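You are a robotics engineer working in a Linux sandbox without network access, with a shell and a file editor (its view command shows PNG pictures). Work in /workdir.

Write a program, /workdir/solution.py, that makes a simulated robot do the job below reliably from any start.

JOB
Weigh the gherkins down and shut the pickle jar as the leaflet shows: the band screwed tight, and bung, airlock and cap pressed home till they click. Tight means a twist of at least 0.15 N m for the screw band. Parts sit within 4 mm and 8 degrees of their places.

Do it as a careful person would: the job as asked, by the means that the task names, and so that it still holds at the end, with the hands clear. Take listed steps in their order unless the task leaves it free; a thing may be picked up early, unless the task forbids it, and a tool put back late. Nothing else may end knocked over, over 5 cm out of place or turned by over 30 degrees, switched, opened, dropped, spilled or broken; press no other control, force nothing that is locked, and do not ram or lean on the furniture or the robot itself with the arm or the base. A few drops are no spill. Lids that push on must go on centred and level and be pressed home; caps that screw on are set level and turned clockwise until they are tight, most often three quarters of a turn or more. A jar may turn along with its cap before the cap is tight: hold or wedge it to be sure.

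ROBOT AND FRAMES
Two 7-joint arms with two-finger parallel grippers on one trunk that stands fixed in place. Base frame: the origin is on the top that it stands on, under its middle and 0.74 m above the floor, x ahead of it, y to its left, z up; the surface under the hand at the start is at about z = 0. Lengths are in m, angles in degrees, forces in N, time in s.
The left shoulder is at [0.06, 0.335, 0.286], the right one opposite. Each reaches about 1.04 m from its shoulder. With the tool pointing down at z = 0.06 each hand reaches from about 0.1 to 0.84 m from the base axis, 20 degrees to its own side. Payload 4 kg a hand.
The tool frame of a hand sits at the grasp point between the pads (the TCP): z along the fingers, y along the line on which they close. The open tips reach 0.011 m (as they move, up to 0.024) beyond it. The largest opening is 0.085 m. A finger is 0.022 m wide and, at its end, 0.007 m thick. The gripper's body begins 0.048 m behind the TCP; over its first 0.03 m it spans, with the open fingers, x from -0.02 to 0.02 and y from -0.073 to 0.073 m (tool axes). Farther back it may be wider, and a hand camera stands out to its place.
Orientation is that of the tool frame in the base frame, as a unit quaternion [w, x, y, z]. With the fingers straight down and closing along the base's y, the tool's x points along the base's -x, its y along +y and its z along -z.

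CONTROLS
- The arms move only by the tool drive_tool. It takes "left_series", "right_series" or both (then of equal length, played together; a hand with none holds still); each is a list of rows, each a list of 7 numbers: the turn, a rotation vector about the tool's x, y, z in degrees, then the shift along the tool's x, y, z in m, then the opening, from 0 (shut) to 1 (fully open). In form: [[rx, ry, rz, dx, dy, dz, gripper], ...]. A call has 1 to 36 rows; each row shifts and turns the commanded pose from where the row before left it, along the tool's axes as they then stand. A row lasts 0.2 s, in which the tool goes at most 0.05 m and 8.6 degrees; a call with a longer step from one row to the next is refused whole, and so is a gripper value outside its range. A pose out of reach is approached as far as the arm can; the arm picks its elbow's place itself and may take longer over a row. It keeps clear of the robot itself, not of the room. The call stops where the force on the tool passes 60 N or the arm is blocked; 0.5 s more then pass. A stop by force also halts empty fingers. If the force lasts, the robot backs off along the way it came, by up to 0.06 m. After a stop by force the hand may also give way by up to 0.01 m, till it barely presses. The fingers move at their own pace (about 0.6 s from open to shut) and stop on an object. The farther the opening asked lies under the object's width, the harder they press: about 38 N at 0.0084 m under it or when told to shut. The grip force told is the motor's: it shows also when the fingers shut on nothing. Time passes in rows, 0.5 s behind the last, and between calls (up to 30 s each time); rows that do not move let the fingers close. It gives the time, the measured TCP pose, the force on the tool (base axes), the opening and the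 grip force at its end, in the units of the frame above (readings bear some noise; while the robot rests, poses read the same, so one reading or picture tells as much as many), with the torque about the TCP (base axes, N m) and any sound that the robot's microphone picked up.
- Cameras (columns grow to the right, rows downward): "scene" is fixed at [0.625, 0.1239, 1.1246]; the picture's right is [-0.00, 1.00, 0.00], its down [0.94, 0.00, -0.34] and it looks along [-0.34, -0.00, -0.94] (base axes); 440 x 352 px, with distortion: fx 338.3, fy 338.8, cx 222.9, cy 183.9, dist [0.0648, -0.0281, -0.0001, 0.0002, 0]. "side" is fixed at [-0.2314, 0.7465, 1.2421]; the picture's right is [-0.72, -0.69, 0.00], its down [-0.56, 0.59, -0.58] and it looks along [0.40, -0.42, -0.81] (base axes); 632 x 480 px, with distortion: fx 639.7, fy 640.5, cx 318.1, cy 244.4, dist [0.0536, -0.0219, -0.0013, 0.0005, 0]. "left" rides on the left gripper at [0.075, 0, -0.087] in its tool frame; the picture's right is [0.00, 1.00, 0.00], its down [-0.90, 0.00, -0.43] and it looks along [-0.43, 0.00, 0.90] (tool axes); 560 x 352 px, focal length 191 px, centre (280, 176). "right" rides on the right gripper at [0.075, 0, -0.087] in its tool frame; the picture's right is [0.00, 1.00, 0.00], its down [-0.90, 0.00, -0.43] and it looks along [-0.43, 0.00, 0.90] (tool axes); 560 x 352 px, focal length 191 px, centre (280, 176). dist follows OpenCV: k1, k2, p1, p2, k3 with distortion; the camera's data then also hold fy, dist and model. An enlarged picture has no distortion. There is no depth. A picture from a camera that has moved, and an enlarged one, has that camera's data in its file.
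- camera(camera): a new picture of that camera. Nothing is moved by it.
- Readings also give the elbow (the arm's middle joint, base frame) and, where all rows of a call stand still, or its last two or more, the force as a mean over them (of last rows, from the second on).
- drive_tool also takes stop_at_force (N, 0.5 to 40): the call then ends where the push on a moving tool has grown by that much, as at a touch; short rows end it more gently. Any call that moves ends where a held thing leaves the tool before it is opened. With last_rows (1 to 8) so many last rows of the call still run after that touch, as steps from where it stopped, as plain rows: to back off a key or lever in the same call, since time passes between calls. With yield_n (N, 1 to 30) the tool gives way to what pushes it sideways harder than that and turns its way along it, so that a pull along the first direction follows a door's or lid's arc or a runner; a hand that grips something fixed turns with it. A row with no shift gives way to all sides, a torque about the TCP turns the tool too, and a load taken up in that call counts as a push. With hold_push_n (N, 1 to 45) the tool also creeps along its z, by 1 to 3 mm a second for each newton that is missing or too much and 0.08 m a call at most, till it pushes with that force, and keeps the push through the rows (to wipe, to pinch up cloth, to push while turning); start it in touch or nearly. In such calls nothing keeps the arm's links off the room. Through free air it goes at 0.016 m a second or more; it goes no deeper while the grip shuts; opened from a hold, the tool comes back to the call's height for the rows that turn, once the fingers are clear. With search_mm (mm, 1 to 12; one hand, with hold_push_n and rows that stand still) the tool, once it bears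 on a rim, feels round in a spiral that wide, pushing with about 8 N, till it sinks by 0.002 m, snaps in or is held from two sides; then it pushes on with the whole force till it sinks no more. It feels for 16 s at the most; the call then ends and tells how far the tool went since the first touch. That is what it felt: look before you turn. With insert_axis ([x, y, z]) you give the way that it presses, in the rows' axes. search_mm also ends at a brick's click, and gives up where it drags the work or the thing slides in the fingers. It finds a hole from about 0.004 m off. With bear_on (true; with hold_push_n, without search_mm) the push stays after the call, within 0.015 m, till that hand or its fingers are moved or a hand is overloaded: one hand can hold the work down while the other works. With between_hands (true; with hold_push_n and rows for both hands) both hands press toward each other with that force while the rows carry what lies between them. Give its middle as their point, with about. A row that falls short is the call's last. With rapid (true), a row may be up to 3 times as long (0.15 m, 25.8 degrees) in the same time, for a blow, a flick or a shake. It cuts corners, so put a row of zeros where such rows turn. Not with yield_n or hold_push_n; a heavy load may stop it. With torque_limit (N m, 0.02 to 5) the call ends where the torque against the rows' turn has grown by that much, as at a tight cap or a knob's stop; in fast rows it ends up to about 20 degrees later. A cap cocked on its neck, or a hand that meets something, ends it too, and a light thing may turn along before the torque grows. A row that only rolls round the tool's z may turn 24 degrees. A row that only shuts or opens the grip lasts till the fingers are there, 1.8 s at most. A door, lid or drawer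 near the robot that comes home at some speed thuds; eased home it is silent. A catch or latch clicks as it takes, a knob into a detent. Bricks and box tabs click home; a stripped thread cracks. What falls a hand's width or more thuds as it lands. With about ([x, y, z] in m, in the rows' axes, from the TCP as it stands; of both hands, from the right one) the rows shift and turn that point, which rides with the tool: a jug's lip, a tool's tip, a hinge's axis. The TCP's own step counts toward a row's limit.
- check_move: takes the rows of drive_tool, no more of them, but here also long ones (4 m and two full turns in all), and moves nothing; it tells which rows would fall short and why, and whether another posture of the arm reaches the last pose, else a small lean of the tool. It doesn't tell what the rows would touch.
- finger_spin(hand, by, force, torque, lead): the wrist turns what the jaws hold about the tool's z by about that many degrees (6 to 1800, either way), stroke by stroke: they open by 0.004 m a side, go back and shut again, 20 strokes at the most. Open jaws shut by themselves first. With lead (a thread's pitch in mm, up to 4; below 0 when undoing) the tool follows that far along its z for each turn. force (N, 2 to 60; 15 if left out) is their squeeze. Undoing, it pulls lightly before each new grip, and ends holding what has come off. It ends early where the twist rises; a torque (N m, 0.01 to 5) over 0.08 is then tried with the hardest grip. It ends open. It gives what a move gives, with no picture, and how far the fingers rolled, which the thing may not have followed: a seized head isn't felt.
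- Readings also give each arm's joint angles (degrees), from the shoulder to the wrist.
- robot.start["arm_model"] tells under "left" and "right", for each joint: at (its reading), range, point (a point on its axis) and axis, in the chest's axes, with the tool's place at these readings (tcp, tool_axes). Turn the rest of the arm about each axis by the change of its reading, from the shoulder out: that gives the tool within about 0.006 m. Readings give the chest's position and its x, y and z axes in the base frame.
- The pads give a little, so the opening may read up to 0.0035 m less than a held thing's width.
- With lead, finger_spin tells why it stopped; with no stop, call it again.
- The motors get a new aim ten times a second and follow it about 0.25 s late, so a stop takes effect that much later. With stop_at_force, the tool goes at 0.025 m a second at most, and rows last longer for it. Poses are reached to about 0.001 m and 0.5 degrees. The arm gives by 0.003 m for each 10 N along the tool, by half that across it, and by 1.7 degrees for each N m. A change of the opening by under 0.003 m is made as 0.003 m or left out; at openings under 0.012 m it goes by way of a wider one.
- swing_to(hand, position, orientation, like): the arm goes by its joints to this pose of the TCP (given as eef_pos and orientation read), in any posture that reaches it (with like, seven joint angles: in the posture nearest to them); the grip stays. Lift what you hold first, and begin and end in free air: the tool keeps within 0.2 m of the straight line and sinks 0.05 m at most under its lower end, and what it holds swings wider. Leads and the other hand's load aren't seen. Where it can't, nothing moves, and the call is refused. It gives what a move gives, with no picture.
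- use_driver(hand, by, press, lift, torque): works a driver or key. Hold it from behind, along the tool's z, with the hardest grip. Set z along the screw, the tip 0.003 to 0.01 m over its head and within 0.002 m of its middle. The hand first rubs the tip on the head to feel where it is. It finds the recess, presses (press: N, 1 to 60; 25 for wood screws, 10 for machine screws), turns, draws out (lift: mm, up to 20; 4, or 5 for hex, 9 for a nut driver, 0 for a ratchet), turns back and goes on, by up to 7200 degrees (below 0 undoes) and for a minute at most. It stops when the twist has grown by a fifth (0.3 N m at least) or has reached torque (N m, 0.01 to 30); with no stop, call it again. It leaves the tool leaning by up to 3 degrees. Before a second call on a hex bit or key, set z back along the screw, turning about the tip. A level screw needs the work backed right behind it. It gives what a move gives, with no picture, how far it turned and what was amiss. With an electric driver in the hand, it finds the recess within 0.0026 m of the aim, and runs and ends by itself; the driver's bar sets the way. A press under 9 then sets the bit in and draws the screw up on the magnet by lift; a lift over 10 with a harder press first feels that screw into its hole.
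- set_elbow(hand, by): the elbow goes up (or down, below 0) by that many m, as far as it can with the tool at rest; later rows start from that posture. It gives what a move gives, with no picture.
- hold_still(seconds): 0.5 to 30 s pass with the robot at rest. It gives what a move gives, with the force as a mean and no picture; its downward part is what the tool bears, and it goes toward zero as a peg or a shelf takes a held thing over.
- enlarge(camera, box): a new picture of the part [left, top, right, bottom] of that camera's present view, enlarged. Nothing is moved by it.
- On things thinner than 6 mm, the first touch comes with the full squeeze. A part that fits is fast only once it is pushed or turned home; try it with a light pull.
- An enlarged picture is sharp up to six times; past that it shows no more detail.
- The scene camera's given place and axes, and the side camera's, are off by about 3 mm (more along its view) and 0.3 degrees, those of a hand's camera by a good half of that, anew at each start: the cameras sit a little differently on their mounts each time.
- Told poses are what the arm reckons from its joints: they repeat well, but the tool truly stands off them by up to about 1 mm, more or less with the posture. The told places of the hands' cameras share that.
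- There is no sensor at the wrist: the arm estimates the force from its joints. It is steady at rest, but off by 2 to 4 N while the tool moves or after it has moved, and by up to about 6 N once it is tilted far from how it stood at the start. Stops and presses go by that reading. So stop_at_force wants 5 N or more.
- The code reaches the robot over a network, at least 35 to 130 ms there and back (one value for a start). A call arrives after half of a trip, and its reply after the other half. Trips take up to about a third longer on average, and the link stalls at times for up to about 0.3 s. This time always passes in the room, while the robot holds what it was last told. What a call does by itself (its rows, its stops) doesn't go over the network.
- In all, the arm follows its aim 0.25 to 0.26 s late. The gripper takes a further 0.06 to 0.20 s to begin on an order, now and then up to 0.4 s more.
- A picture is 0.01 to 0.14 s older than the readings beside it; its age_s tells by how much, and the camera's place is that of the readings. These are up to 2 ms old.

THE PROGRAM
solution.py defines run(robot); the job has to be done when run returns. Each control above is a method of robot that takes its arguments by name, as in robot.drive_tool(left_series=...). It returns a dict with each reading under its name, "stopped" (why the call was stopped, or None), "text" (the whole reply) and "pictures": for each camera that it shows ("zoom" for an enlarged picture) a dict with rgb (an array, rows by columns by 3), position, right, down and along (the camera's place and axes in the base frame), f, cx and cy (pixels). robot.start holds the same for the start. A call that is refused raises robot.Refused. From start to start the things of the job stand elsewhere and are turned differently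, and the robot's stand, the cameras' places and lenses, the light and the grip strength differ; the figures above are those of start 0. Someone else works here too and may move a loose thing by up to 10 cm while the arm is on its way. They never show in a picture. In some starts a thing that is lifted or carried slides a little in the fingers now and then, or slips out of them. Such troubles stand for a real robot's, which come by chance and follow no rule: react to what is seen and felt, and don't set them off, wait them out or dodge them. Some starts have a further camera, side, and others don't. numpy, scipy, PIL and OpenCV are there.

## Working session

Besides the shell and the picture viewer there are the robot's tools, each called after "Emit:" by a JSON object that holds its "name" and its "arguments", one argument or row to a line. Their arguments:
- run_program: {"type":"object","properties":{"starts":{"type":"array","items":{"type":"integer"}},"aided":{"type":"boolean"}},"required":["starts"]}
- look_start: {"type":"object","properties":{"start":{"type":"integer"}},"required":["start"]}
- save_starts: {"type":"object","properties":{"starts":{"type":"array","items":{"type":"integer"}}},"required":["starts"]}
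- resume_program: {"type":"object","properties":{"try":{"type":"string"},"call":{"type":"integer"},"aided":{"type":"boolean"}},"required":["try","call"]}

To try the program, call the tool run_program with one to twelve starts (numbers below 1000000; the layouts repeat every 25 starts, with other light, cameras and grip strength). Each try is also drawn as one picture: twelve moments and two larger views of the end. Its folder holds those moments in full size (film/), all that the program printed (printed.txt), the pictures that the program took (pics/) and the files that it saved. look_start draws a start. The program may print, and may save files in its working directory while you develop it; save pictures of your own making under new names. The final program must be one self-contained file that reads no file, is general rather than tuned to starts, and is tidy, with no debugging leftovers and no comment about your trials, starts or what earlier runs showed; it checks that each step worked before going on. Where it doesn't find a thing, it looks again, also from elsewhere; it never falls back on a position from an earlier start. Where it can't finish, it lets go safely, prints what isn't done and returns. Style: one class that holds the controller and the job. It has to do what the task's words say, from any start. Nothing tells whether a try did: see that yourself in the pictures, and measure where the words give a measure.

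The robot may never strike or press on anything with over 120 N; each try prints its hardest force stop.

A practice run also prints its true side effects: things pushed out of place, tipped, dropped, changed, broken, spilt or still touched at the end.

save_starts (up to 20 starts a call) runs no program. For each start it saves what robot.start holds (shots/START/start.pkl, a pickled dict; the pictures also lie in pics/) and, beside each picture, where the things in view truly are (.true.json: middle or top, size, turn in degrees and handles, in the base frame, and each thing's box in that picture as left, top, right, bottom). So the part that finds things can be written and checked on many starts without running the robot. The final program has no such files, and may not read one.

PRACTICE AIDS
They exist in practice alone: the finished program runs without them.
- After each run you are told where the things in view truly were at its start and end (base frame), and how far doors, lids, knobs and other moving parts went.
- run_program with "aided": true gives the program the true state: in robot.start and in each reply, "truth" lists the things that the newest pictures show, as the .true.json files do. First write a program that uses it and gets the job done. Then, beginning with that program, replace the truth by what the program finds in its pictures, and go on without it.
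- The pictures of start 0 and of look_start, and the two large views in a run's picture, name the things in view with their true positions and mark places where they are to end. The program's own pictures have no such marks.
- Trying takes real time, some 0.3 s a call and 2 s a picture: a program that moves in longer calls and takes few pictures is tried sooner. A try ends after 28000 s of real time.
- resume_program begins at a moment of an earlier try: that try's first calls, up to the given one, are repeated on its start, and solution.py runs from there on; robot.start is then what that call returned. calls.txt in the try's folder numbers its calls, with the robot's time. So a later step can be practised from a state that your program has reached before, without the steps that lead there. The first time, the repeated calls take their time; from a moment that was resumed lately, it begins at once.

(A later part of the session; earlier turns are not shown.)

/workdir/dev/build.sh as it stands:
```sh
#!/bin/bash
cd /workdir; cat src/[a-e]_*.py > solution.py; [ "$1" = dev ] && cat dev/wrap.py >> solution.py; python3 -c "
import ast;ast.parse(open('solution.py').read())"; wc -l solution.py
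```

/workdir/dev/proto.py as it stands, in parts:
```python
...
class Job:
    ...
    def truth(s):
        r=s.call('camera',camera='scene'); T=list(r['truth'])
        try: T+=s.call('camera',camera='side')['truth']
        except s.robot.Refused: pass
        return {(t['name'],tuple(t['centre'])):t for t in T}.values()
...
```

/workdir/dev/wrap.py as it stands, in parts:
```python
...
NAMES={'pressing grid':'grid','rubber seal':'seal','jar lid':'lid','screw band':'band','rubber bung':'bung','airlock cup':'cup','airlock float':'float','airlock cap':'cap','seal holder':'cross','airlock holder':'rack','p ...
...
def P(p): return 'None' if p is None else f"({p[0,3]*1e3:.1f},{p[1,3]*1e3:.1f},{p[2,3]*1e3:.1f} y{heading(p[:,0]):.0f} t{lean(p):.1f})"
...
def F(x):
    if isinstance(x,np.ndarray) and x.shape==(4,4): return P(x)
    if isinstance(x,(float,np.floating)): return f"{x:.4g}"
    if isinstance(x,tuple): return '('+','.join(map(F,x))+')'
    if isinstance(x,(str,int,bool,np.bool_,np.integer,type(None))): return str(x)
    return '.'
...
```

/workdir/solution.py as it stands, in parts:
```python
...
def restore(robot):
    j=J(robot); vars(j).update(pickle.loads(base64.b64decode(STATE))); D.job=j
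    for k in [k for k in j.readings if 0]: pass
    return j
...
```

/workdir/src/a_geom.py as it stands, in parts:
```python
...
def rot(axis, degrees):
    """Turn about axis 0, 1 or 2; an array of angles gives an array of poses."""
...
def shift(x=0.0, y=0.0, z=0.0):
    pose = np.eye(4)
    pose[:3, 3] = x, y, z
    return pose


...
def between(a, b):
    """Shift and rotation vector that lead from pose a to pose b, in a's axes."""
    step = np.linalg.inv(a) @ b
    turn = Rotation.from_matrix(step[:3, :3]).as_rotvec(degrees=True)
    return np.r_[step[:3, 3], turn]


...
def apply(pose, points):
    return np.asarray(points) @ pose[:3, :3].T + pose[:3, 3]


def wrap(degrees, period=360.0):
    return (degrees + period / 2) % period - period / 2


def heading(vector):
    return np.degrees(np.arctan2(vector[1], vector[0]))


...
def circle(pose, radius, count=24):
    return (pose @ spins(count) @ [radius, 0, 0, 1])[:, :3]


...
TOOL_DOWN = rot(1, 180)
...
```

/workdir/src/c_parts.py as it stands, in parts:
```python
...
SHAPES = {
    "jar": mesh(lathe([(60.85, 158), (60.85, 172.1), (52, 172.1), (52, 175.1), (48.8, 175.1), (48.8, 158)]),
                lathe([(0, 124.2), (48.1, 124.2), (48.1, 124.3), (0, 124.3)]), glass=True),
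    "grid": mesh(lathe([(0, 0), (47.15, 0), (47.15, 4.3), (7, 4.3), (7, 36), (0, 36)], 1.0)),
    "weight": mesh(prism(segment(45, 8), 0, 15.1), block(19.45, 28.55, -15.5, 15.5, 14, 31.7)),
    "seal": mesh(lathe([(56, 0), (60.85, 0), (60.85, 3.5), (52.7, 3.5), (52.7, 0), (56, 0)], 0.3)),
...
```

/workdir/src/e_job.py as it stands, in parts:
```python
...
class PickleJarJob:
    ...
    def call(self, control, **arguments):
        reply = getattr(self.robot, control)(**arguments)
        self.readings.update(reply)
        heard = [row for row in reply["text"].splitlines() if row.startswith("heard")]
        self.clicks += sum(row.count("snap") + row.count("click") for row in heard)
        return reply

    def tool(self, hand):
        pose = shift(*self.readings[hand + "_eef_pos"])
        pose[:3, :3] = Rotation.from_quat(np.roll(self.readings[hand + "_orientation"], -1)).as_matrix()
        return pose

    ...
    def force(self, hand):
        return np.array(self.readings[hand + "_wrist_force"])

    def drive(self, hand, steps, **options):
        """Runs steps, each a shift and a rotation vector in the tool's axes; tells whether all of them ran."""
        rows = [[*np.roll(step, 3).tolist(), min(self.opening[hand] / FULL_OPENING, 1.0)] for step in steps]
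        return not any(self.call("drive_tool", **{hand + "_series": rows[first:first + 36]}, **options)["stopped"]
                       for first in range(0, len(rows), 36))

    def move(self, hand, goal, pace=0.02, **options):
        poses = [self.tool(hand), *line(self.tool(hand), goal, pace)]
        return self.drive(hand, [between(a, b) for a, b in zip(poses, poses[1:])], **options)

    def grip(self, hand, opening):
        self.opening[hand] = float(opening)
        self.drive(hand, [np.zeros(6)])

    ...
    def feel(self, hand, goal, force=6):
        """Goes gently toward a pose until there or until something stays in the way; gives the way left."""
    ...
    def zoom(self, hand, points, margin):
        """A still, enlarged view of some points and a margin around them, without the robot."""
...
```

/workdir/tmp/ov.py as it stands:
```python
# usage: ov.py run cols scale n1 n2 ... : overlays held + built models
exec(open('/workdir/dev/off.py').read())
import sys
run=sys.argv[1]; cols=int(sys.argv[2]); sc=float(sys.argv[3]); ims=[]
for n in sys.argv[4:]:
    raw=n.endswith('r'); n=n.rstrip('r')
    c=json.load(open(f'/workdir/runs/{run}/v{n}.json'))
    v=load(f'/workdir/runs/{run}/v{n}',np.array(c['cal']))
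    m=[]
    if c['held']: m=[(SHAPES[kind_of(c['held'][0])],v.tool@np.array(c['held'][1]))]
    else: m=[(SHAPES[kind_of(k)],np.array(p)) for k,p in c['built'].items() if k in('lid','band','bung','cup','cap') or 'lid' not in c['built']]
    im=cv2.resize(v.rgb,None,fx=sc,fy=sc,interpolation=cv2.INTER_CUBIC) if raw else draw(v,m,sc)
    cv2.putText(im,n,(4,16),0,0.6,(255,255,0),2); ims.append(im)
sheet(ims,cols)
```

Emit:
{"name": "resume_program", "arguments": {
  "try": "021_start1",
  "call": 327,
  "aided": true
}}

```text
start 1: the program ran to its end; ended at 527 s after 25 calls; force stops 0; side effects: none; picture: runs/023_start1/film.png
truly, at the start (base frame, m): pressing grid middle [0.312, 0.506, 0.018], turned -46.0 degrees; marble weight middle [0.524, 0.259, 0.016], turned 73.0 degrees; marble weight middle [0.189, 0.209, 0.016], turned 34.0 degrees; rubber seal middle [0.224, -0.184, 0.009], turned 79.0 degrees; jar lid middle [0.487, -0.096, 0.013], turned -89.0 degrees; airlock float middle [0.457, 0.359, 0.022], turned -6.0 degrees; screw band middle [0.454, -0.404, 0.023], turned -33.0 degrees; rubber bung middle [0.507, 0.099, 0.011], turned 124.0 degrees; airlock cup middle [0.194, 0.069, 0.018], turned 154.0 degrees; airlock cap middle [0.309, 0.267, 0.012], turned -12.0 degrees; pickle jar middle [0.34, 0.0, 0.088], turned -90.0 degrees; airlock holder middle [0.43, 0.17, 0.01], turned -90.0 degrees; seal holder middle [0.27, -0.162, 0.006], turned -69.0 degrees; leaflet middle [0.683, -0.024, 0.133], turned -87.0 degrees
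truly, at the end (base frame, m): pressing grid middle [0.343, 0.002, 0.144], turned -122.0 degrees; rubber seal middle [0.343, 0.0, 0.174], turned 122.0 degrees; jar lid middle [0.343, 0.001, 0.18], turned -105.0 degrees; airlock float middle [0.457, 0.359, 0.022], turned -6.0 degrees; screw band middle [0.342, 0.0, 0.181], turned -25.0 degrees; rubber bung middle [0.346, -0.002, 0.199], turned 138.0 degrees; airlock cup middle [0.194, 0.069, 0.018], turned 154.0 degrees; airlock cap middle [0.309, 0.267, 0.012], turned -12.0 degrees; pickle jar middle [0.342, 0.0, 0.088], turned -106.0 degrees; seal holder middle [0.27, -0.161, 0.006], turned -69.0 degrees; airlock holder middle [0.43, 0.17, 0.01], turned -90.0 degrees; leaflet middle [0.683, -0.024, 0.133], turned -87.0 degrees
start (339.2,2.3,256.8 y-45 t179.8) [0.1 0.8 0.1] w26.0 1.7 clicks 0
  T bung [0.34, 0.002, 0.226] 113.0 0 [0.215, 0.237]
squeezed (339.2,2.3,256.7 y-45 t179.8) [0.1 0.7 0.3] w21.6 5.2 clicks 0
  T bung [0.34, 0.002, 0.224] 113.0 1 [0.213, 0.236]
above (342.1,1.7,236.8 y-45 t179.8) [0.5 0.2 0.9] w25.3 16.5 clicks 0
  T bung [0.343, 0.001, 0.204] 113.0 1 [0.193, 0.216]
15 (342.1,1.2,237.5 y-53 t179.7) [ 0.6  2.1 -1. ] w19.6 0.3 clicks 0
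30 (342.1,1.0,237.4 y-75 t179.9) [ 1.3 -0.7  0.3] w19.6 0.0 clicks 0
45 (341.9,0.9,237.2 y-90 t179.9) [0.3 1.2 0.2] w19.6 0.1 clicks 0
60 (342.1,1.1,237.8 y-105 t179.6) [ 1.4  0.3 -0.2] w19.6 0.0 clicks 0
  T bung [0.346, -0.002, 0.199] 137.0 35 [0.18, 0.218]
75 (342.0,1.4,237.6 y-120 t179.8) [-0.3  0.2  1.1] w19.6 0.0 clicks 0
90 (342.2,0.2,237.6 y-135 t179.8) [-1.4  1.9 -0.5] w19.6 0.0 clicks 0
105 (342.0,1.6,237.6 y-150 t179.5) [-0.3 -1.1 -0.5] w19.6 0.1 clicks 0
120 (342.1,0.6,237.6 y-165 t179.8) [-0.7  1.1 -0.9] w19.6 0.1 clicks 0
  T bung [0.346, -0.002, 0.199] 137.0 35 [0.18, 0.218]
-15 (342.3,0.7,237.6 y-30 t179.6) [ 0.3 -0.5 -1.2] w19.6 0.0 clicks 0
-30 (341.4,0.9,237.8 y-15 t179.7) [ 0.9  0.3 -2.5] w19.6 0.1 clicks 0
-45 (341.9,1.0,236.7 y0 t179.7) [-0.7  1.3  0.3] w19.6 0.1 clicks 0
-60 (342.3,1.7,238.2 y15 t179.6) [ 0.1 -0.3 -1.4] w19.6 0.0 clicks 0
  T bung [0.346, -0.002, 0.199] 138.0 35 [0.181, 0.218]
-75 (341.8,-0.1,238.0 y30 t179.8) [0.5 0.9 0.3] w19.6 0.0 clicks 0
-90 (342.1,1.4,237.2 y45 t179.6) [ 1.1  0.6 -0.4] w19.6 0.1 clicks 0
-105 (341.8,1.2,237.4 y60 t179.9) [ 0.4 -0.4 -0.1] w19.6 0.0 clicks 0
-120 (342.2,1.3,237.1 y75 t179.9) [ 1.5  0.6 -0.9] w19.6 0.2 clicks 0
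  T bung [0.346, -0.002, 0.199] 138.0 35 [0.181, 0.218]
```

```bash
cd /workdir && cat > tmp/e1.py <<'E'
def run(robot):
    j=restore(robot); h='left'; j.held=None; j.loose.pop('bung',None); j.opening[h]=0.04
    def S(t,tr=False):
        print(t,P(j.tool(h)),j.force(h),'w%.1f'%(j.readings['left_opening']*1e3),j.readings['left_gripper_force'],'clicks',j.clicks)
        if tr: truth(j,'bung',cam=h)
    A=shift(0.3428,0.0013,0.0)@rot(2,-45-180)@TOOL_DOWN
    Z=lambda z,a=0: shift(z=z)@A@rot(2,a)
    for k in range(7):
        j.grip(h,0.04); j.move(h,Z(0.235),0.01); j.feel(h,Z(0.2175)); j.grip(h,0); 
        j.move(h,Z(0.2205),0.002); j.move(h,Z(0.2205,25)); j.feel(h,Z(0.215,25)); 
        j.drive(h,np.zeros((6,6)),hold_push_n=15); S('gripped')
        if j.clicks: break
        j.grip(h,0.04); j.move(h,Z(0.245),0.01); j.grip(h,0); j.feel(h,Z(0.222)); 
        if not j.clicks: j.drive(h,np.zeros((6,6)),hold_push_n=25)
        S('pressed',1)
        for i in range(2): j.move(h,Z(0.245),0.01)
        if j.clicks: break
    S('end',1)
E
dev/exp.sh runs/021_start1/state307.pkl tmp/e1.py
```

```text
(no output)
```

Emit:
{"name": "resume_program", "arguments": {
  "try": "021_start1",
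  "call": 335,
  "aided": true
}}

```text
start 1: the program ran to its end; ended at 677 s after 129 calls; force stops 0; side effects: none; picture: runs/024_start1/film.png
truly, at the start (base frame, m): pressing grid middle [0.312, 0.506, 0.018], turned -46.0 degrees; marble weight middle [0.524, 0.259, 0.016], turned 73.0 degrees; marble weight middle [0.189, 0.209, 0.016], turned 34.0 degrees; rubber seal middle [0.224, -0.184, 0.009], turned 79.0 degrees; jar lid middle [0.487, -0.096, 0.013], turned -89.0 degrees; airlock float middle [0.457, 0.359, 0.022], turned -6.0 degrees; screw band middle [0.454, -0.404, 0.023], turned -33.0 degrees; rubber bung middle [0.507, 0.099, 0.011], turned 124.0 degrees; airlock cup middle [0.194, 0.069, 0.018], turned 154.0 degrees; airlock cap middle [0.309, 0.267, 0.012], turned -12.0 degrees; pickle jar middle [0.34, 0.0, 0.088], turned -90.0 degrees; airlock holder middle [0.43, 0.17, 0.01], turned -90.0 degrees; seal holder middle [0.27, -0.162, 0.006], turned -69.0 degrees; leaflet middle [0.683, -0.024, 0.133], turned -87.0 degrees
truly, at the end (base frame, m): jar lid middle [0.343, 0.0, 0.18], turned -103.0 degrees; airlock float middle [0.457, 0.359, 0.022], turned -6.0 degrees; screw band middle [0.342, 0.0, 0.181], turned -22.0 degrees; rubber bung middle [0.343, 0.0, 0.195], turned -95.0 degrees; airlock cup middle [0.194, 0.069, 0.018], turned 154.0 degrees; airlock cap middle [0.309, 0.267, 0.012], turned -12.0 degrees; pickle jar middle [0.342, 0.0, 0.088], turned -103.0 degrees; seal holder middle [0.27, -0.161, 0.006], turned -69.0 degrees; airlock holder middle [0.43, 0.17, 0.01], turned -90.0 degrees; leaflet middle [0.683, -0.024, 0.133], turned -87.0 degrees
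gripped (343.1,1.0,222.5 y-70 t179.8) [-2.7  4.2 14.4] w26.0 37.5 clicks 0
pressed (342.8,1.9,231.8 y-45 t179.7) [-4.6  5.1 24.9] w0.0 27.4 clicks 0
  T bung [0.343, 0.001, 0.197] 85.0 0 [0.186, 0.208]
gripped (343.0,1.8,216.4 y-70 t179.6) [-1.6  3.6 15.6] w27.1 37.7 clicks 0
pressed (342.9,2.1,226.3 y-45 t179.7) [-3.5  5.2 25.8] w0.0 28.0 clicks 0
  T bung [0.343, 0.001, 0.191] 50.0 0 [0.18, 0.202]
gripped (342.9,0.9,216.0 y-70 t179.8) [-2.1  4.3 15.1] w28.1 37.8 clicks 0
pressed (343.3,1.2,226.3 y-45 t179.8) [-3.2  4.9 24.8] w0.0 27.6 clicks 0
  T bung [0.343, 0.0, 0.191] 25.0 0 [0.18, 0.202]
gripped (343.0,1.0,223.2 y-70 t179.8) [-2.9  2.8 14.3] w25.5 37.9 clicks 0
pressed (342.3,2.0,231.7 y-45 t179.7) [-3.2  5.3 24.8] w0.0 27.8 clicks 0
  T bung [0.343, 0.0, 0.197] -3.0 0 [0.186, 0.208]
gripped (342.7,1.6,215.8 y-70 t180.0) [-2.2  2.9 15.2] w27.6 37.6 clicks 0
pressed (342.7,1.1,226.4 y-45 t179.7) [-4.7  5.9 25. ] w0.0 28.7 clicks 0
  T bung [0.343, 0.0, 0.191] -35.0 0 [0.18, 0.202]
gripped (343.0,1.1,217.0 y-70 t179.7) [ 0.2  3.6 14.4] w27.6 38.1 clicks 0
pressed (342.9,1.6,226.4 y-45 t179.9) [-4.3  6.7 25.1] w0.0 27.7 clicks 0
  T bung [0.343, 0.0, 0.191] -60.0 0 [0.18, 0.202]
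gripped (342.9,1.6,221.1 y-70 t179.6) [-3.4  4.6 15.2] w26.0 37.5 clicks 0
pressed (342.6,1.2,230.0 y-45 t179.7) [-3.   5.3 24.9] w0.0 28.3 clicks 0
  T bung [0.343, 0.0, 0.195] -95.0 0 [0.184, 0.206]
end (343.0,0.2,245.4 y-45 t179.5) [ 0.8  0.2 -1.3] w0.0 29.9 clicks 0
  T bung [0.343, 0.0, 0.195] -95.0 0 [0.184, 0.206]
```

```bash
cd /workdir && tail -3 runs/024_start1/calls.txt; cat > tmp/e1.py <<'E'
def run(robot):
    j=restore(robot); h='left'; j.held=None; j.loose.pop('bung',None); j.opening[h]=0.0
    def S(t,tr=False):
        print(t,P(j.tool(h)),j.force(h),'w%.1f'%(j.readings['left_opening']*1e3),j.readings['left_gripper_force'],'clicks',j.clicks)
        if tr: truth(j,'bung',cam=h)
    A=shift(0.3428,0.0008,0.0)@rot(2,-45-180)@TOOL_DOWN
    Z=lambda z,a=0: shift(z=z)@A@rot(2,a)
    j.grip(h,0.085); j.move(h,shift(-0.03,0.03)@Z(0.25)); j.zoom(h,circle(shift(0.343,0,0.195),0.02),0.01)
    j.grip(h,0); j.move(h,Z(0.245)); j.feel(h,Z(0.222))
    for f in (20,30,37,45):
        j.drive(h,np.zeros((8,6)),hold_push_n=f); S(f,1)
        if j.clicks: break
    for i in range(2): j.move(h,Z(0.245),0.01)
    S('end',1)
    j.grip(h,0.085); j.move(h,shift(-0.03,0.03)@Z(0.25)); j.zoom(h,circle(shift(0.343,0,0.195),0.02),0.01)
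E
dev/exp.sh runs/021_start1/state307.pkl tmp/e1.py
```

```text
462 675.8 s drive_tool
463 676.8 s drive_tool
464 676.9 s camera
```

Emit:
{"name": "resume_program", "arguments": {
  "try": "024_start1",
  "call": 463,
  "aided": true
}}

```text
start 1: the program ran to its end; ended at 697 s after 19 calls; force stops 0; side effects: none; picture: runs/025_start1/film.png
truly, at the start (base frame, m): pressing grid middle [0.312, 0.506, 0.018], turned -46.0 degrees; marble weight middle [0.524, 0.259, 0.016], turned 73.0 degrees; marble weight middle [0.189, 0.209, 0.016], turned 34.0 degrees; rubber seal middle [0.224, -0.184, 0.009], turned 79.0 degrees; jar lid middle [0.487, -0.096, 0.013], turned -89.0 degrees; airlock float middle [0.457, 0.359, 0.022], turned -6.0 degrees; screw band middle [0.454, -0.404, 0.023], turned -33.0 degrees; rubber bung middle [0.507, 0.099, 0.011], turned 124.0 degrees; airlock cup middle [0.194, 0.069, 0.018], turned 154.0 degrees; airlock cap middle [0.309, 0.267, 0.012], turned -12.0 degrees; pickle jar middle [0.34, 0.0, 0.088], turned -90.0 degrees; airlock holder middle [0.43, 0.17, 0.01], turned -90.0 degrees; seal holder middle [0.27, -0.162, 0.006], turned -69.0 degrees; leaflet middle [0.683, -0.024, 0.133], turned -87.0 degrees
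truly, at the end (base frame, m): pressing grid middle [0.343, 0.001, 0.144], turned -120.0 degrees; marble weight middle [0.347, 0.029, 0.146], turned 81.0 degrees; jar lid middle [0.343, 0.0, 0.18], turned -103.0 degrees; airlock float middle [0.457, 0.359, 0.022], turned -6.0 degrees; screw band middle [0.342, 0.0, 0.181], turned -22.0 degrees; rubber bung middle [0.343, 0.0, 0.191], turned -95.0 degrees; airlock cup middle [0.194, 0.069, 0.018], turned 154.0 degrees; airlock cap middle [0.309, 0.267, 0.012], turned -12.0 degrees; pickle jar middle [0.342, 0.0, 0.088], turned -103.0 degrees; airlock holder middle [0.43, 0.17, 0.01], turned -90.0 degrees; seal holder middle [0.27, -0.161, 0.006], turned -69.0 degrees; leaflet middle [0.683, -0.024, 0.133], turned -87.0 degrees
20 (342.7,1.0,230.1 y-45 t179.8) [-2.8  4.1 20.2] w0.0 27.1 clicks 0
  T bung [0.343, 0.0, 0.195] -95.0 0 [0.184, 0.206]
30 (342.7,1.0,226.3 y-45 t179.7) [-5.1  6.8 29.9] w0.0 27.8 clicks 1
  T bung [0.343, 0.0, 0.191] -95.0 0 [0.18, 0.202]
end (342.8,0.5,245.8 y-45 t179.8) [-0.9  0.9 -1.4] w0.0 30.5 clicks 1
  T bung [0.343, 0.0, 0.191] -95.0 0 [0.18, 0.202]
```

```bash
cd /workdir && cat > tmp/e1.py <<'E'
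def run(robot):
    j=restore(robot); h='left'; j.held=None; j.loose.pop('bung',None); j.opening[h]=0.04
    def tt(k): return [t for t in j.readings['truth'] if NAMES[t['name']]==k][0]
    A=shift(0.3428,0.0013,0.0)@rot(2,-45-180)@TOOL_DOWN
    Z=lambda z,a=0: shift(z=z)@A@rot(2,a)
    j.move(h,Z(0.235,-100),0.01); j.feel(h,Z(0.2165,-100)); j.grip(h,0)
    j.move(h,Z(0.2185,-100),0.002)
    out=[]
    for k in range(44):
        j.drive(h,[[0,0,0,0,0,5]]); b=tt('bung')
        out.append(f"{heading(j.tool(h)[:,0]):.0f}:{b['yaw']-tt('lid')['yaw']:.0f},{b['foot_top_z'][0]*1e3:.0f},F{j.force(h)[2]:.0f},M{j.readings['left_wrist_torque'][2]:.1f},w{j.readings['left_opening']*1e3:.0f}"+'!'*j.clicks)
    print(' | '.join(out))
E
dev/exp.sh runs/021_start1/state307.pkl tmp/e1.py
```

```text
(no output)
```

Emit:
{"name": "resume_program", "arguments": {
  "try": "021_start1",
  "call": 335,
  "aided": true
}}

```text
start 1: the program ran to its end; ended at 553 s after 48 calls; force stops 0; side effects: pj bung is still touched; picture: runs/026_start1/film.png
truly, at the start (base frame, m): pressing grid middle [0.312, 0.506, 0.018], turned -46.0 degrees; marble weight middle [0.524, 0.259, 0.016], turned 73.0 degrees; marble weight middle [0.189, 0.209, 0.016], turned 34.0 degrees; rubber seal middle [0.224, -0.184, 0.009], turned 79.0 degrees; jar lid middle [0.487, -0.096, 0.013], turned -89.0 degrees; airlock float middle [0.457, 0.359, 0.022], turned -6.0 degrees; screw band middle [0.454, -0.404, 0.023], turned -33.0 degrees; rubber bung middle [0.507, 0.099, 0.011], turned 124.0 degrees; airlock cup middle [0.194, 0.069, 0.018], turned 154.0 degrees; airlock cap middle [0.309, 0.267, 0.012], turned -12.0 degrees; pickle jar middle [0.34, 0.0, 0.088], turned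 -90.0 degrees; airlock holder middle [0.43, 0.17, 0.01], turned -90.0 degrees; seal holder middle [0.27, -0.162, 0.006], turned -69.0 degrees; leaflet middle [0.683, -0.024, 0.133], turned -87.0 degrees
truly, at the end (base frame, m): jar lid middle [0.342, 0.001, 0.18], turned 98.0 degrees; airlock float middle [0.457, 0.359, 0.022], turned -6.0 degrees; screw band middle [0.342, 0.002, 0.181], turned 178.0 degrees; rubber bung middle [0.342, 0.001, 0.194], turned -97.0 degrees; airlock cup middle [0.194, 0.069, 0.018], turned 154.0 degrees; airlock cap middle [0.309, 0.267, 0.012], turned -12.0 degrees; pickle jar middle [0.342, 0.002, 0.088], turned 97.0 degrees; seal holder middle [0.27, -0.161, 0.006], turned -69.0 degrees; airlock holder middle [0.43, 0.17, 0.01], turned -90.0 degrees; leaflet middle [0.683, -0.024, 0.133], turned -87.0 degrees
50:215,183,F0,M0.1,w27 | 45:210,182,F0,M0.2,w27 | 40:205,182,F-0,M0.2,w27 | 35:201,181,F-4,M0.0,w27 | 30:202,181,F0,M0.1,w26 | 24:194,182,F-1,M0.1,w26 | 20:189,182,F-3,M0.3,w26 | 15:184,182,F0,M0.2,w26 | 10:179,182,F0,M0.1,w26 | 5:174,182,F-1,M0.3,w26 | 0:169,182,F0,M0.3,w26 | -5:165,182,F1,M0.2,w26 | -10:166,182,F1,M0.4,w26 | -15:166,182,F0,M0.3,w26 | -20:166,182,F-0,M0.4,w26 | -25:166,182,F-0,M0.2,w26 | -30:166,182,F-0,M0.2,w26 | -35:166,182,F-0,M0.4,w26 | -40:166,182,F-1,M0.1,w26 | -45:166,182,F1,M0.4,w26 | -50:166,182,F1,M0.1,w26 | -55:166,183,F1,M0.3,w26 | -60:166,183,F1,M0.6,w26 | -65:166,183,F0,M0.2,w26 | -70:166,183,F-2,M0.2,w26 | -75:166,183,F-0,M0.5,w26 | -80:166,183,F-1,M0.4,w26 | -85:-195,183,F-1,M0.2,w26 | -90:-194,183,F0,M0.4,w26 | -95:-194,183,F0,M0.2,w26 | -100:-194,183,F-1,M0.5,w26 | -105:-194,183,F-2,M0.3,w26 | -110:-194,183,F0,M0.3,w26 | -115:-194,183,F-0,M0.2,w26 | -120:-194,183,F-1,M0.3,w26 | -125:-194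,183,F-0,M0.2,w26 | -130:-194,183,F1,M0.2,w26 | -135:-194,183,F0,M0.4,w26 | -140:-194,182,F-1,M0.2,w26 | -145:-194,182,F-0,M0.4,w26 | -150:-194,183,F1,M0.2,w26 | -155:-194,183,F0,M0.2,w26 | -160:-194,183,F0,M0.3,w26 | -165:-195,183,F-2,M0.4,w26
```

```bash
cd /workdir && tail -1 runs/026_start1/calls.txt; cat > tmp/e1.py <<'E'
def run(robot):
    j=restore(robot); h='left'; j.held=None; j.loose.pop('bung',None); j.opening[h]=0.0
    def tt(k): return [t for t in j.readings['truth'] if NAMES[t['name']]==k][0]
    def S(t): print(t,f"hand {heading(j.tool(h)[:,0]):.1f} jar {tt('jar')['yaw']} bung-lid {wrap(tt('bung')['yaw']-tt('lid')['yaw'])} M{j.readings['left_wrist_torque'][2]:.2f}",j.force(h),j.readings['stopped'] and j.readings['stopped'][:90])
    for i in range(2): j.call('hold_still',seconds=2); S('still')
    j.drive(h,[[0,0,0,0,0,-2]]*7); S('mid')
    for i in range(2): j.call('hold_still',seconds=2); S('still')
    sg=-1
    for lim in (0.1,0.15,0.2,0.3,0.4,0.5,0.65,0.8):
        j.drive(h,[[0,0,0,0,0,sg*1.0]]*28,torque_limit=lim); S(lim)
        off=wrap(tt('bung')['yaw']-tt('lid')['yaw']-180)
        j.drive(h,[[0,0,0,0,0,off/7]]*7); sg=-sg
E
dev/exp.sh runs/021_start1/state307.pkl tmp/e1.py
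```

```text
383 553.2 s drive_tool
```

Emit:
{"name": "resume_program", "arguments": {
  "try": "026_start1",
  "call": 383,
  "aided": true
}}

```text
start 1: the program ran to its end; ended at 618 s after 21 calls; force stops 0; side effects: pj bung is still touched; picture: runs/027_start1/film.png
truly, at the start (base frame, m): pressing grid middle [0.312, 0.506, 0.018], turned -46.0 degrees; marble weight middle [0.524, 0.259, 0.016], turned 73.0 degrees; marble weight middle [0.189, 0.209, 0.016], turned 34.0 degrees; rubber seal middle [0.224, -0.184, 0.009], turned 79.0 degrees; jar lid middle [0.487, -0.096, 0.013], turned -89.0 degrees; airlock float middle [0.457, 0.359, 0.022], turned -6.0 degrees; screw band middle [0.454, -0.404, 0.023], turned -33.0 degrees; rubber bung middle [0.507, 0.099, 0.011], turned 124.0 degrees; airlock cup middle [0.194, 0.069, 0.018], turned 154.0 degrees; airlock cap middle [0.309, 0.267, 0.012], turned -12.0 degrees; pickle jar middle [0.34, 0.0, 0.088], turned -90.0 degrees; airlock holder middle [0.43, 0.17, 0.01], turned -90.0 degrees; seal holder middle [0.27, -0.162, 0.006], turned -69.0 degrees; leaflet middle [0.683, -0.024, 0.133], turned -87.0 degrees
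truly, at the end (base frame, m): jar lid middle [0.342, 0.001, 0.18], turned 98.0 degrees; airlock float middle [0.457, 0.359, 0.022], turned -6.0 degrees; screw band middle [0.342, 0.002, 0.181], turned 178.0 degrees; rubber bung middle [0.342, 0.001, 0.195], turned -83.0 degrees; airlock cup middle [0.194, 0.069, 0.018], turned 154.0 degrees; airlock cap middle [0.309, 0.267, 0.012], turned -12.0 degrees; pickle jar middle [0.342, 0.002, 0.088], turned 97.0 degrees; seal holder middle [0.27, -0.161, 0.006], turned -69.0 degrees; airlock holder middle [0.43, 0.17, 0.01], turned -90.0 degrees; leaflet middle [0.683, -0.024, 0.133], turned -87.0 degrees
still hand -164.8 jar 97.0 bung-lid 165.0 M0.43 [-1.5 -1.5 -1.3] None
still hand -164.8 jar 97.0 bung-lid 165.0 M0.43 [-1.6 -1.5 -1.3] None
mid hand -151.4 jar 97.0 bung-lid 179.0 M0.01 [ 1.2 -0.2 -0.6] None
still hand -151.3 jar 97.0 bung-lid 179.0 M0.07 [ 1.5  0.  -0.5] None
still hand -151.3 jar 97.0 bung-lid 179.0 M0.08 [ 1.5  0.1 -0.2] None
0.1 hand -150.5 jar 97.0 bung-lid -180.0 M0.15 [ 1.5 -0.2  0.3] stopped in row 3 (left hand): the torque grew by the amount asked; the commanded pose is n
0.15 hand -155.8 jar 97.0 bung-lid 174.0 M0.25 [ 1.4 -0.2 -1. ] stopped in row 7 (left hand): the torque grew by the amount asked; the commanded pose is n
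0.2 hand -141.9 jar 97.0 bung-lid -172.0 M0.10 [ 0.1  0.2 -1.2] stopped in row 9 (left hand): the torque grew by the amount asked; the commanded pose is n
0.3 hand -162.4 jar 97.0 bung-lid 168.0 M0.25 [-0.4 -1.1  0.6] stopped in row 14 (left hand): the torque grew by the amount asked; the commanded pose is 
0.4 hand -122.6 jar 110.0 bung-lid -166.0 M0.06 [ 1.8  1.3 -1.4] None
0.5 hand -164.1 jar 97.0 bung-lid 166.0 M0.43 [-0.6  0.3 -0.4] None
0.65 hand -122.8 jar 110.0 bung-lid -166.0 M0.01 [0.7 0.4 0.2] None
0.8 hand -163.9 jar 97.0 bung-lid 166.0 M0.37 [-0.5  0.8 -0.9] None
```

```bash
cd /workdir && grep "twist\|tighten" runs/021_start*/log.txt | cut -c1-120; cat > tmp/e1.py <<'E'
def run(robot):
    j=restore(robot); h='right'; j.held=None; j.opening[h]=0.0
    def tt(k): return [t for t in j.readings['truth'] if NAMES[t['name']]==k][0]
    c=np.array([0.3415,0.0,0.16])
    def S(t):
        arm=(j.tool(h)[:3,3]-c)*[1,1,0]; u=arm/np.linalg.norm(arm); F=j.force(h); M=j.readings['right_wrist_torque'][2]
        print(t,f"hand {heading(j.tool(h)[:,0]):.1f} z{j.tool(h)[2,3]*1e3:.1f} jar {tt('jar')['yaw']:.0f} {tt('jar')['centre'][:2]} band-jar {wrap(tt('band')['yaw']-tt('jar')['yaw']):.0f} Fr{F@u:.1f} Ft{np.cross(u,F)[2]:.1f} Fz{F[2]:.1f} M{M:.2f} tot{M+np.cross(arm,F)[2]:.2f}",j.readings['stopped'] and j.readings['stopped'][:90] or '')
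    j.call('hold_still',seconds=0.5); S('still')
    j.drive(h,np.zeros((8,6)),hold_push_n=30); S('push')
    for k in range(14):
        start=j.tool(h); step=between(start,shift(*c)@rot(2,-2)@shift(*-c)@start)
        j.drive(h,[step,step],hold_push_n=30); S(k)
E
dev/exp.sh runs/021_start1/state307.pkl tmp/e1.py
```

```text
runs/021_start0/log.txt: 256  { tighten
runs/021_start0/log.txt: 261   { twist right 160
runs/021_start0/log.txt: 282   = twist right -> (-200,False) 
runs/021_start0/log.txt: 294   { twist right 190
runs/021_start0/log.txt: 319   = twist right -> (-167.6,False) 
runs/021_start0/log.txt: 330   { twist right 170
runs/021_start0/log.txt: 335   = twist right -> (26.26,True) 
runs/021_start0/log.txt: 341  = tighten -> None 
runs/021_start1/log.txt: 234  { tighten
runs/021_start1/log.txt: 239   { twist right 230
runs/021_start1/log.txt: 269   = twist right -> (231.6,False) 
runs/021_start1/log.txt: 280   { twist right 230
runs/021_start1/log.txt: 301   = twist right -> (154.3,True) 
runs/021_start1/log.txt: 307  = tighten -> None 
```

Emit:
{"name": "resume_program", "arguments": {
  "try": "021_start1",
  "call": 294,
  "aided": true
}}

```text
start 1: the program ran to its end; ended at 475 s after 16 calls; force stops 0; side effects: pj band is still touched; picture: runs/028_start1/film.png
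truly, at the start (base frame, m): pressing grid middle [0.312, 0.506, 0.018], turned -46.0 degrees; marble weight middle [0.524, 0.259, 0.016], turned 73.0 degrees; marble weight middle [0.189, 0.209, 0.016], turned 34.0 degrees; rubber seal middle [0.224, -0.184, 0.009], turned 79.0 degrees; jar lid middle [0.487, -0.096, 0.013], turned -89.0 degrees; airlock float middle [0.457, 0.359, 0.022], turned -6.0 degrees; screw band middle [0.454, -0.404, 0.023], turned -33.0 degrees; rubber bung middle [0.507, 0.099, 0.011], turned 124.0 degrees; airlock cup middle [0.194, 0.069, 0.018], turned 154.0 degrees; airlock cap middle [0.309, 0.267, 0.012], turned -12.0 degrees; pickle jar middle [0.34, 0.0, 0.088], turned -90.0 degrees; airlock holder middle [0.43, 0.17, 0.01], turned -90.0 degrees; seal holder middle [0.27, -0.162, 0.006], turned -69.0 degrees; leaflet middle [0.683, -0.024, 0.133], turned -87.0 degrees
truly, at the end (base frame, m): pressing grid middle [0.344, 0.006, 0.144], turned -130.0 degrees; marble weight middle [0.335, -0.02, 0.146], turned -111.0 degrees; marble weight middle [0.353, 0.033, 0.146], turned 70.0 degrees; rubber seal middle [0.344, 0.004, 0.174], turned 112.0 degrees; jar lid middle [0.344, 0.005, 0.18], turned -115.0 degrees; airlock float middle [0.457, 0.359, 0.022], turned -6.0 degrees; screw band middle [0.343, 0.004, 0.181], turned -35.0 degrees; rubber bung middle [0.507, 0.099, 0.011], turned 124.0 degrees; airlock cup middle [0.194, 0.069, 0.018], turned 154.0 degrees; airlock cap middle [0.309, 0.267, 0.012], turned -12.0 degrees; pickle jar middle [0.343, 0.004, 0.088], turned -115.0 degrees; airlock holder middle [0.43, 0.17, 0.01], turned -90.0 degrees; seal holder middle [0.27, -0.161, 0.006], turned -69.0 degrees; leaflet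 middle [0.683, -0.024, 0.133], turned -87.0 degrees
still hand 17.0 z213.1 jar -90 [0.34, 0.0] band-jar 107 Fr2.9 Ft-2.9 Fz2.8 M-0.06 tot-0.24 
push hand 16.6 z213.1 jar -90 [0.34, 0.0] band-jar 107 Fr10.4 Ft0.0 Fz29.3 M-0.30 tot-0.30 
0 hand 12.6 z213.1 jar -90 [0.34, 0.0] band-jar 103 Fr10.6 Ft2.8 Fz30.6 M-0.11 tot0.07 
1 hand 8.7 z212.8 jar -90 [0.34, 0.0] band-jar 99 Fr10.4 Ft2.4 Fz29.6 M-0.02 tot0.14 
2 hand 4.7 z212.7 jar -90 [0.34, 0.0] band-jar 95 Fr9.1 Ft2.8 Fz28.1 M-0.03 tot0.15 
3 hand 0.7 z212.8 jar -90 [0.34, 0.0] band-jar 91 Fr8.9 Ft3.2 Fz29.8 M-0.13 tot0.07 
4 hand -3.7 z212.6 jar -90 [0.34, 0.0] band-jar 86 Fr8.8 Ft3.7 Fz29.3 M-0.08 tot0.16 
5 hand -7.1 z212.5 jar -90 [0.34, 0.0] band-jar 83 Fr6.6 Ft7.5 Fz32.4 M-0.04 tot0.44 
6 hand -10.1 z212.5 jar -90 [0.34, 0.0] band-jar 81 Fr8.4 Ft8.3 Fz30.3 M0.64 tot1.17 
7 hand -14.1 z212.0 jar -93 [0.34, 0.002] band-jar 80 Fr6.9 Ft8.3 Fz26.3 M0.64 tot1.17 
8 hand -17.6 z211.6 jar -96 [0.34, 0.003] band-jar 80 Fr6.4 Ft7.6 Fz29.3 M0.70 tot1.19 
9 hand -21.9 z211.7 jar -100 [0.342, 0.004] band-jar 79 Fr4.6 Ft6.0 Fz27.3 M0.55 tot0.93 
10 hand -25.7 z210.8 jar -103 [0.343, 0.004] band-jar 79 Fr3.0 Ft6.8 Fz28.9 M0.73 tot1.16 
11 hand -29.9 z210.0 jar -108 [0.343, 0.004] band-jar 80 Fr2.3 Ft6.0 Fz26.7 M0.88 tot1.26 
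12 hand -34.0 z209.5 jar -112 [0.343, 0.004] band-jar 79 Fr3.3 Ft6.3 Fz28.4 M0.63 tot1.03 
13 hand -37.3 z209.4 jar -115 [0.343, 0.004] band-jar 80 Fr2.9 Ft8.0 Fz28.8 M0.97 tot1.48
```

```bash
cd /workdir && cat > tmp/e1.py <<'E'
def run(robot):
    j=restore(robot); h='left'; j.opening[h]=0.042
    lay=shift(0.5065,0.0995,0); del j.loose['bung']
    def S(t):
        b=[t for t in j.readings['truth'] if NAMES[t['name']]=='bung'][0]
        print(t,D.n,P(j.tool(h)),'w%.1f'%(j.readings['left_opening']*1e3),j.readings['left_gripper_force'],b['centre'],b['size'],b['foot_top_z'])
    j.held=SimpleNamespace(hand=h,name='bung',width=0.028,pose=np.linalg.inv(j.tool(h))@lay)
    def Zm(t): j.zoom(h,apply(j.tool(h)@j.held.pose,SHAPES['bung'].corners),0.01); S(t)
    Zm('open')
    for w in(0.022,0.016,0):
        j.grip(h,w); Zm(w)
    j.move(h,shift(z=0.03)@j.tool(h),0.01); Zm('up')
    j.move(h,shift(z=0.2)@j.tool(h),0.04); Zm('high')
E
dev/exp.sh runs/021_start1/state307.pkl tmp/e1.py
```

```text
(no output)
```

Emit:
{"name": "resume_program", "arguments": {
  "try": "021_start1",
  "call": 316,
  "aided": true
}}

```text
start 1: the program ran to its end; ended at 504 s after 17 calls; force stops 0; side effects: pj bung is still touched; picture: runs/029_start1/film.png
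truly, at the start (base frame, m): pressing grid middle [0.312, 0.506, 0.018], turned -46.0 degrees; marble weight middle [0.524, 0.259, 0.016], turned 73.0 degrees; marble weight middle [0.189, 0.209, 0.016], turned 34.0 degrees; rubber seal middle [0.224, -0.184, 0.009], turned 79.0 degrees; jar lid middle [0.487, -0.096, 0.013], turned -89.0 degrees; airlock float middle [0.457, 0.359, 0.022], turned -6.0 degrees; screw band middle [0.454, -0.404, 0.023], turned -33.0 degrees; rubber bung middle [0.507, 0.099, 0.011], turned 124.0 degrees; airlock cup middle [0.194, 0.069, 0.018], turned 154.0 degrees; airlock cap middle [0.309, 0.267, 0.012], turned -12.0 degrees; pickle jar middle [0.34, 0.0, 0.088], turned -90.0 degrees; airlock holder middle [0.43, 0.17, 0.01], turned -90.0 degrees; seal holder middle [0.27, -0.162, 0.006], turned -69.0 degrees; leaflet middle [0.683, -0.024, 0.133], turned -87.0 degrees
truly, at the end (base frame, m): pressing grid middle [0.343, 0.002, 0.144], turned -122.0 degrees; marble weight middle [0.348, 0.03, 0.146], turned 79.0 degrees; jar lid middle [0.343, 0.001, 0.18], turned -105.0 degrees; airlock float middle [0.457, 0.359, 0.022], turned -6.0 degrees; screw band middle [0.342, 0.0, 0.181], turned -25.0 degrees; rubber bung middle [0.507, 0.1, 0.241], turned 128.0 degrees; airlock cup middle [0.194, 0.069, 0.018], turned 154.0 degrees; airlock cap middle [0.309, 0.267, 0.012], turned -12.0 degrees; pickle jar middle [0.342, 0.0, 0.088], turned -106.0 degrees; airlock holder middle [0.43, 0.17, 0.01], turned -90.0 degrees; leaflet middle [0.683, -0.024, 0.133], turned -87.0 degrees; seal holder middle [0.27, -0.161, 0.006], turned -69.0 degrees
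open 2 (506.7,99.4,37.9 y-30 t179.9) w42.1 0.1 [0.507, 0.099, 0.011] [0.028, 0.028, 0.022] [0.0, 0.022]
0.022 5 (506.7,99.4,38.1 y-30 t179.9) w23.2 2.8 [0.507, 0.099, 0.011] [0.028, 0.028, 0.022] [0.0, 0.022]
0.016 8 (506.7,99.4,38.2 y-30 t179.9) w18.4 12.3 [0.507, 0.099, 0.011] [0.028, 0.028, 0.022] [0.0, 0.022]
0 11 (506.5,100.1,38.5 y-30 t179.9) w15.2 34.4 [0.507, 0.1, 0.011] [0.028, 0.028, 0.022] [0.0, 0.023]
up 14 (506.6,99.8,67.8 y-30 t179.9) w15.2 34.0 [0.507, 0.1, 0.041] [0.028, 0.028, 0.022] [0.029, 0.052]
high 17 (506.2,99.8,267.7 y-30 t179.9) w15.2 34.7 [0.507, 0.1, 0.241] [0.028, 0.028, 0.022] [0.229, 0.252]
```

```bash
cd /workdir && python3 tmp/ov.py 029_start1 2 1.1 $(ls runs/029_start1/v*.png | sed 's/.*v\([0-9]*\).png/\1/' | sort -n)
```

```text
(no output)
```

View /workdir/tmp/m.png

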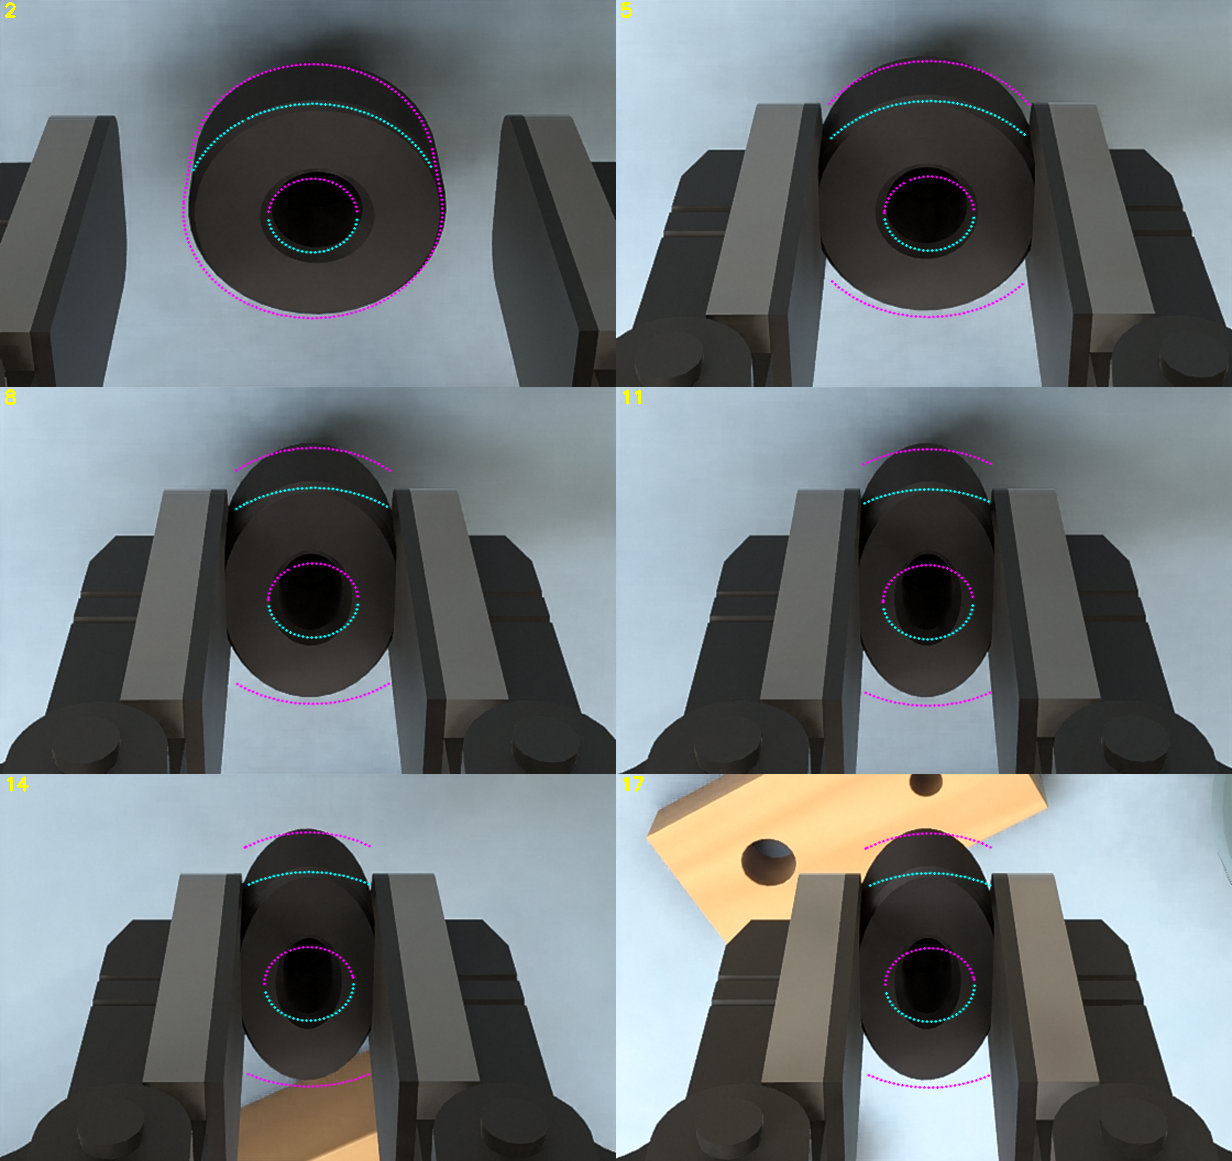

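```bash
cd /workdir && grep "measure_hold.*weight\|inspect.*weight\|measure .*weight" -B2 runs/021_start1/log.txt | grep -v "^--\|   \. " | cut -c1-190; python3 tmp/ov.py 021_start1 2 1.2 $(grep "measure_hold.*weight" runs/021_start1/log.txt | awk '{print $1, $1"r"}' | head -2)
```

```text
  79        f v79 (4, 4, 0.5, 0.3, 0.3, 7) su 0.84 [ 1.6 -2.4  0.1 -0.1  0.1 -1.3]
  79    = measure left weight 1 -> True (167.8,194.1,0.2 y34 t0.1)T(524,259,16 f0 y73 t0) T(189,209,16 f0 y34 t0)
  87        f v87 (1, 0.5, 0.4, 0.5, 0.6, 1) su 0.61 [-1.2 -0.5  0.   0.2 -0.1 -0. ]
  87        f v87 (5, 1.5, 5, 3, 8, 3) su 0.70 [ 0.3 -1.6  1.6 -2.3 -4.   1.8]
  87    = measure_hold -> True weight 1(166.0,197.0,29.1 y33 t5.0)T(524,259,16 f0 y73 t0) T(190,210,45 f29 y34 t0)
  94        f v94 (1, 0.5, 0.4, 0.5, 0.6, 1) su 0.68 [ 0.1 -0.  -0.1 -0.1  0.1 -0. ]
  94        f v94 (5, 1.5, 5, 3, 8, 3) su 0.74 [ 0.4 -0.1 -2.1 -0.3 -0.  -0.3]
  94    = measure_hold -> True weight 1(340.3,1.9,202.1 y93 t0.2)T(524,259,16 f0 y73 t0) T(339,28,218 f198 y94 t5)
 108    = sight -> True (339.5,0.2,0.0 y0 t0.0)T(340,0,88 f0 y-90 t0)
 108       f v108 (2, 2, 2, 2, 2, 3) su 0.86 [ 1.9 -1.4  2.   0.4 -0.6  1.4]
 108   = inspect left weight 1 -> (341.3,-0.2,131.8 y94 t0.7) T(524,259,16 f0 y73 t0) T(338,26,146 f130 y94 t0)
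 113        f v113 (4, 4, 0.5, 0.3, 0.3, 7) su 0.73 [ 2.  -0.7  0.1 -0.1  0.  -1.4]
 113        f v113 (4, 4, 0.5, 0.3, 0.3, 7) su 0.22 [-2.8  2.8  0.   0.  -0.  -1. ]
 113    = measure left weight 2 -> True (516.8,233.7,0.1 y73 t0.1)T(524,259,16 f0 y73 t0) T(338,26,146 f130 y94 t0)
 121        f v121 (1, 0.5, 0.4, 0.5, 0.6, 1) su 0.58 [ 0.2  0.3  0.2 -0.2 -0.1  0.2]
 121        f v121 (5, 1.5, 5, 3, 8, 3) su 0.67 [-0.5 -0.5  1.1 -3.2  0.4  0.2]
 121    = measure_hold -> True weight 2(516.1,232.9,30.3 y73 t3.3)T(524,259,46 f30 y73 t0) T(338,26,146 f130 y94 t0)
 127        f v127 (1, 0.5, 0.4, 0.5, 0.6, 1) su 0.70 [-0.5  0.1  0.   0.  -0.2  0.4]
 127        f v127 (5, 1.5, 5, 3, 8, 3) su 0.68 [-0.5  0.2  0.2  0.4 -0.6  0.5]
 127    = measure_hold -> True weight 2(341.7,-0.4,200.2 y-88 t0.1)T(342,-27,217 f200 y-87 t3) T(338,26,146 f130 y94 t0)
 139    = sight -> True (341.2,0.1,0.0 y0 t0.0)T(340,0,88 f0 y-90 t0)
 139       f v139 (2, 2, 2, 2, 2, 3) su 0.77 [ 0.   2.7 -0.6 -0.6  0.4  0.6]
 139   = inspect left weight 2 -> (341.9,0.9,129.2 y-87 t0.8) T(342,-26,146 f130 y-86 t0) T(337,30,146 f130 y94 t0)
```

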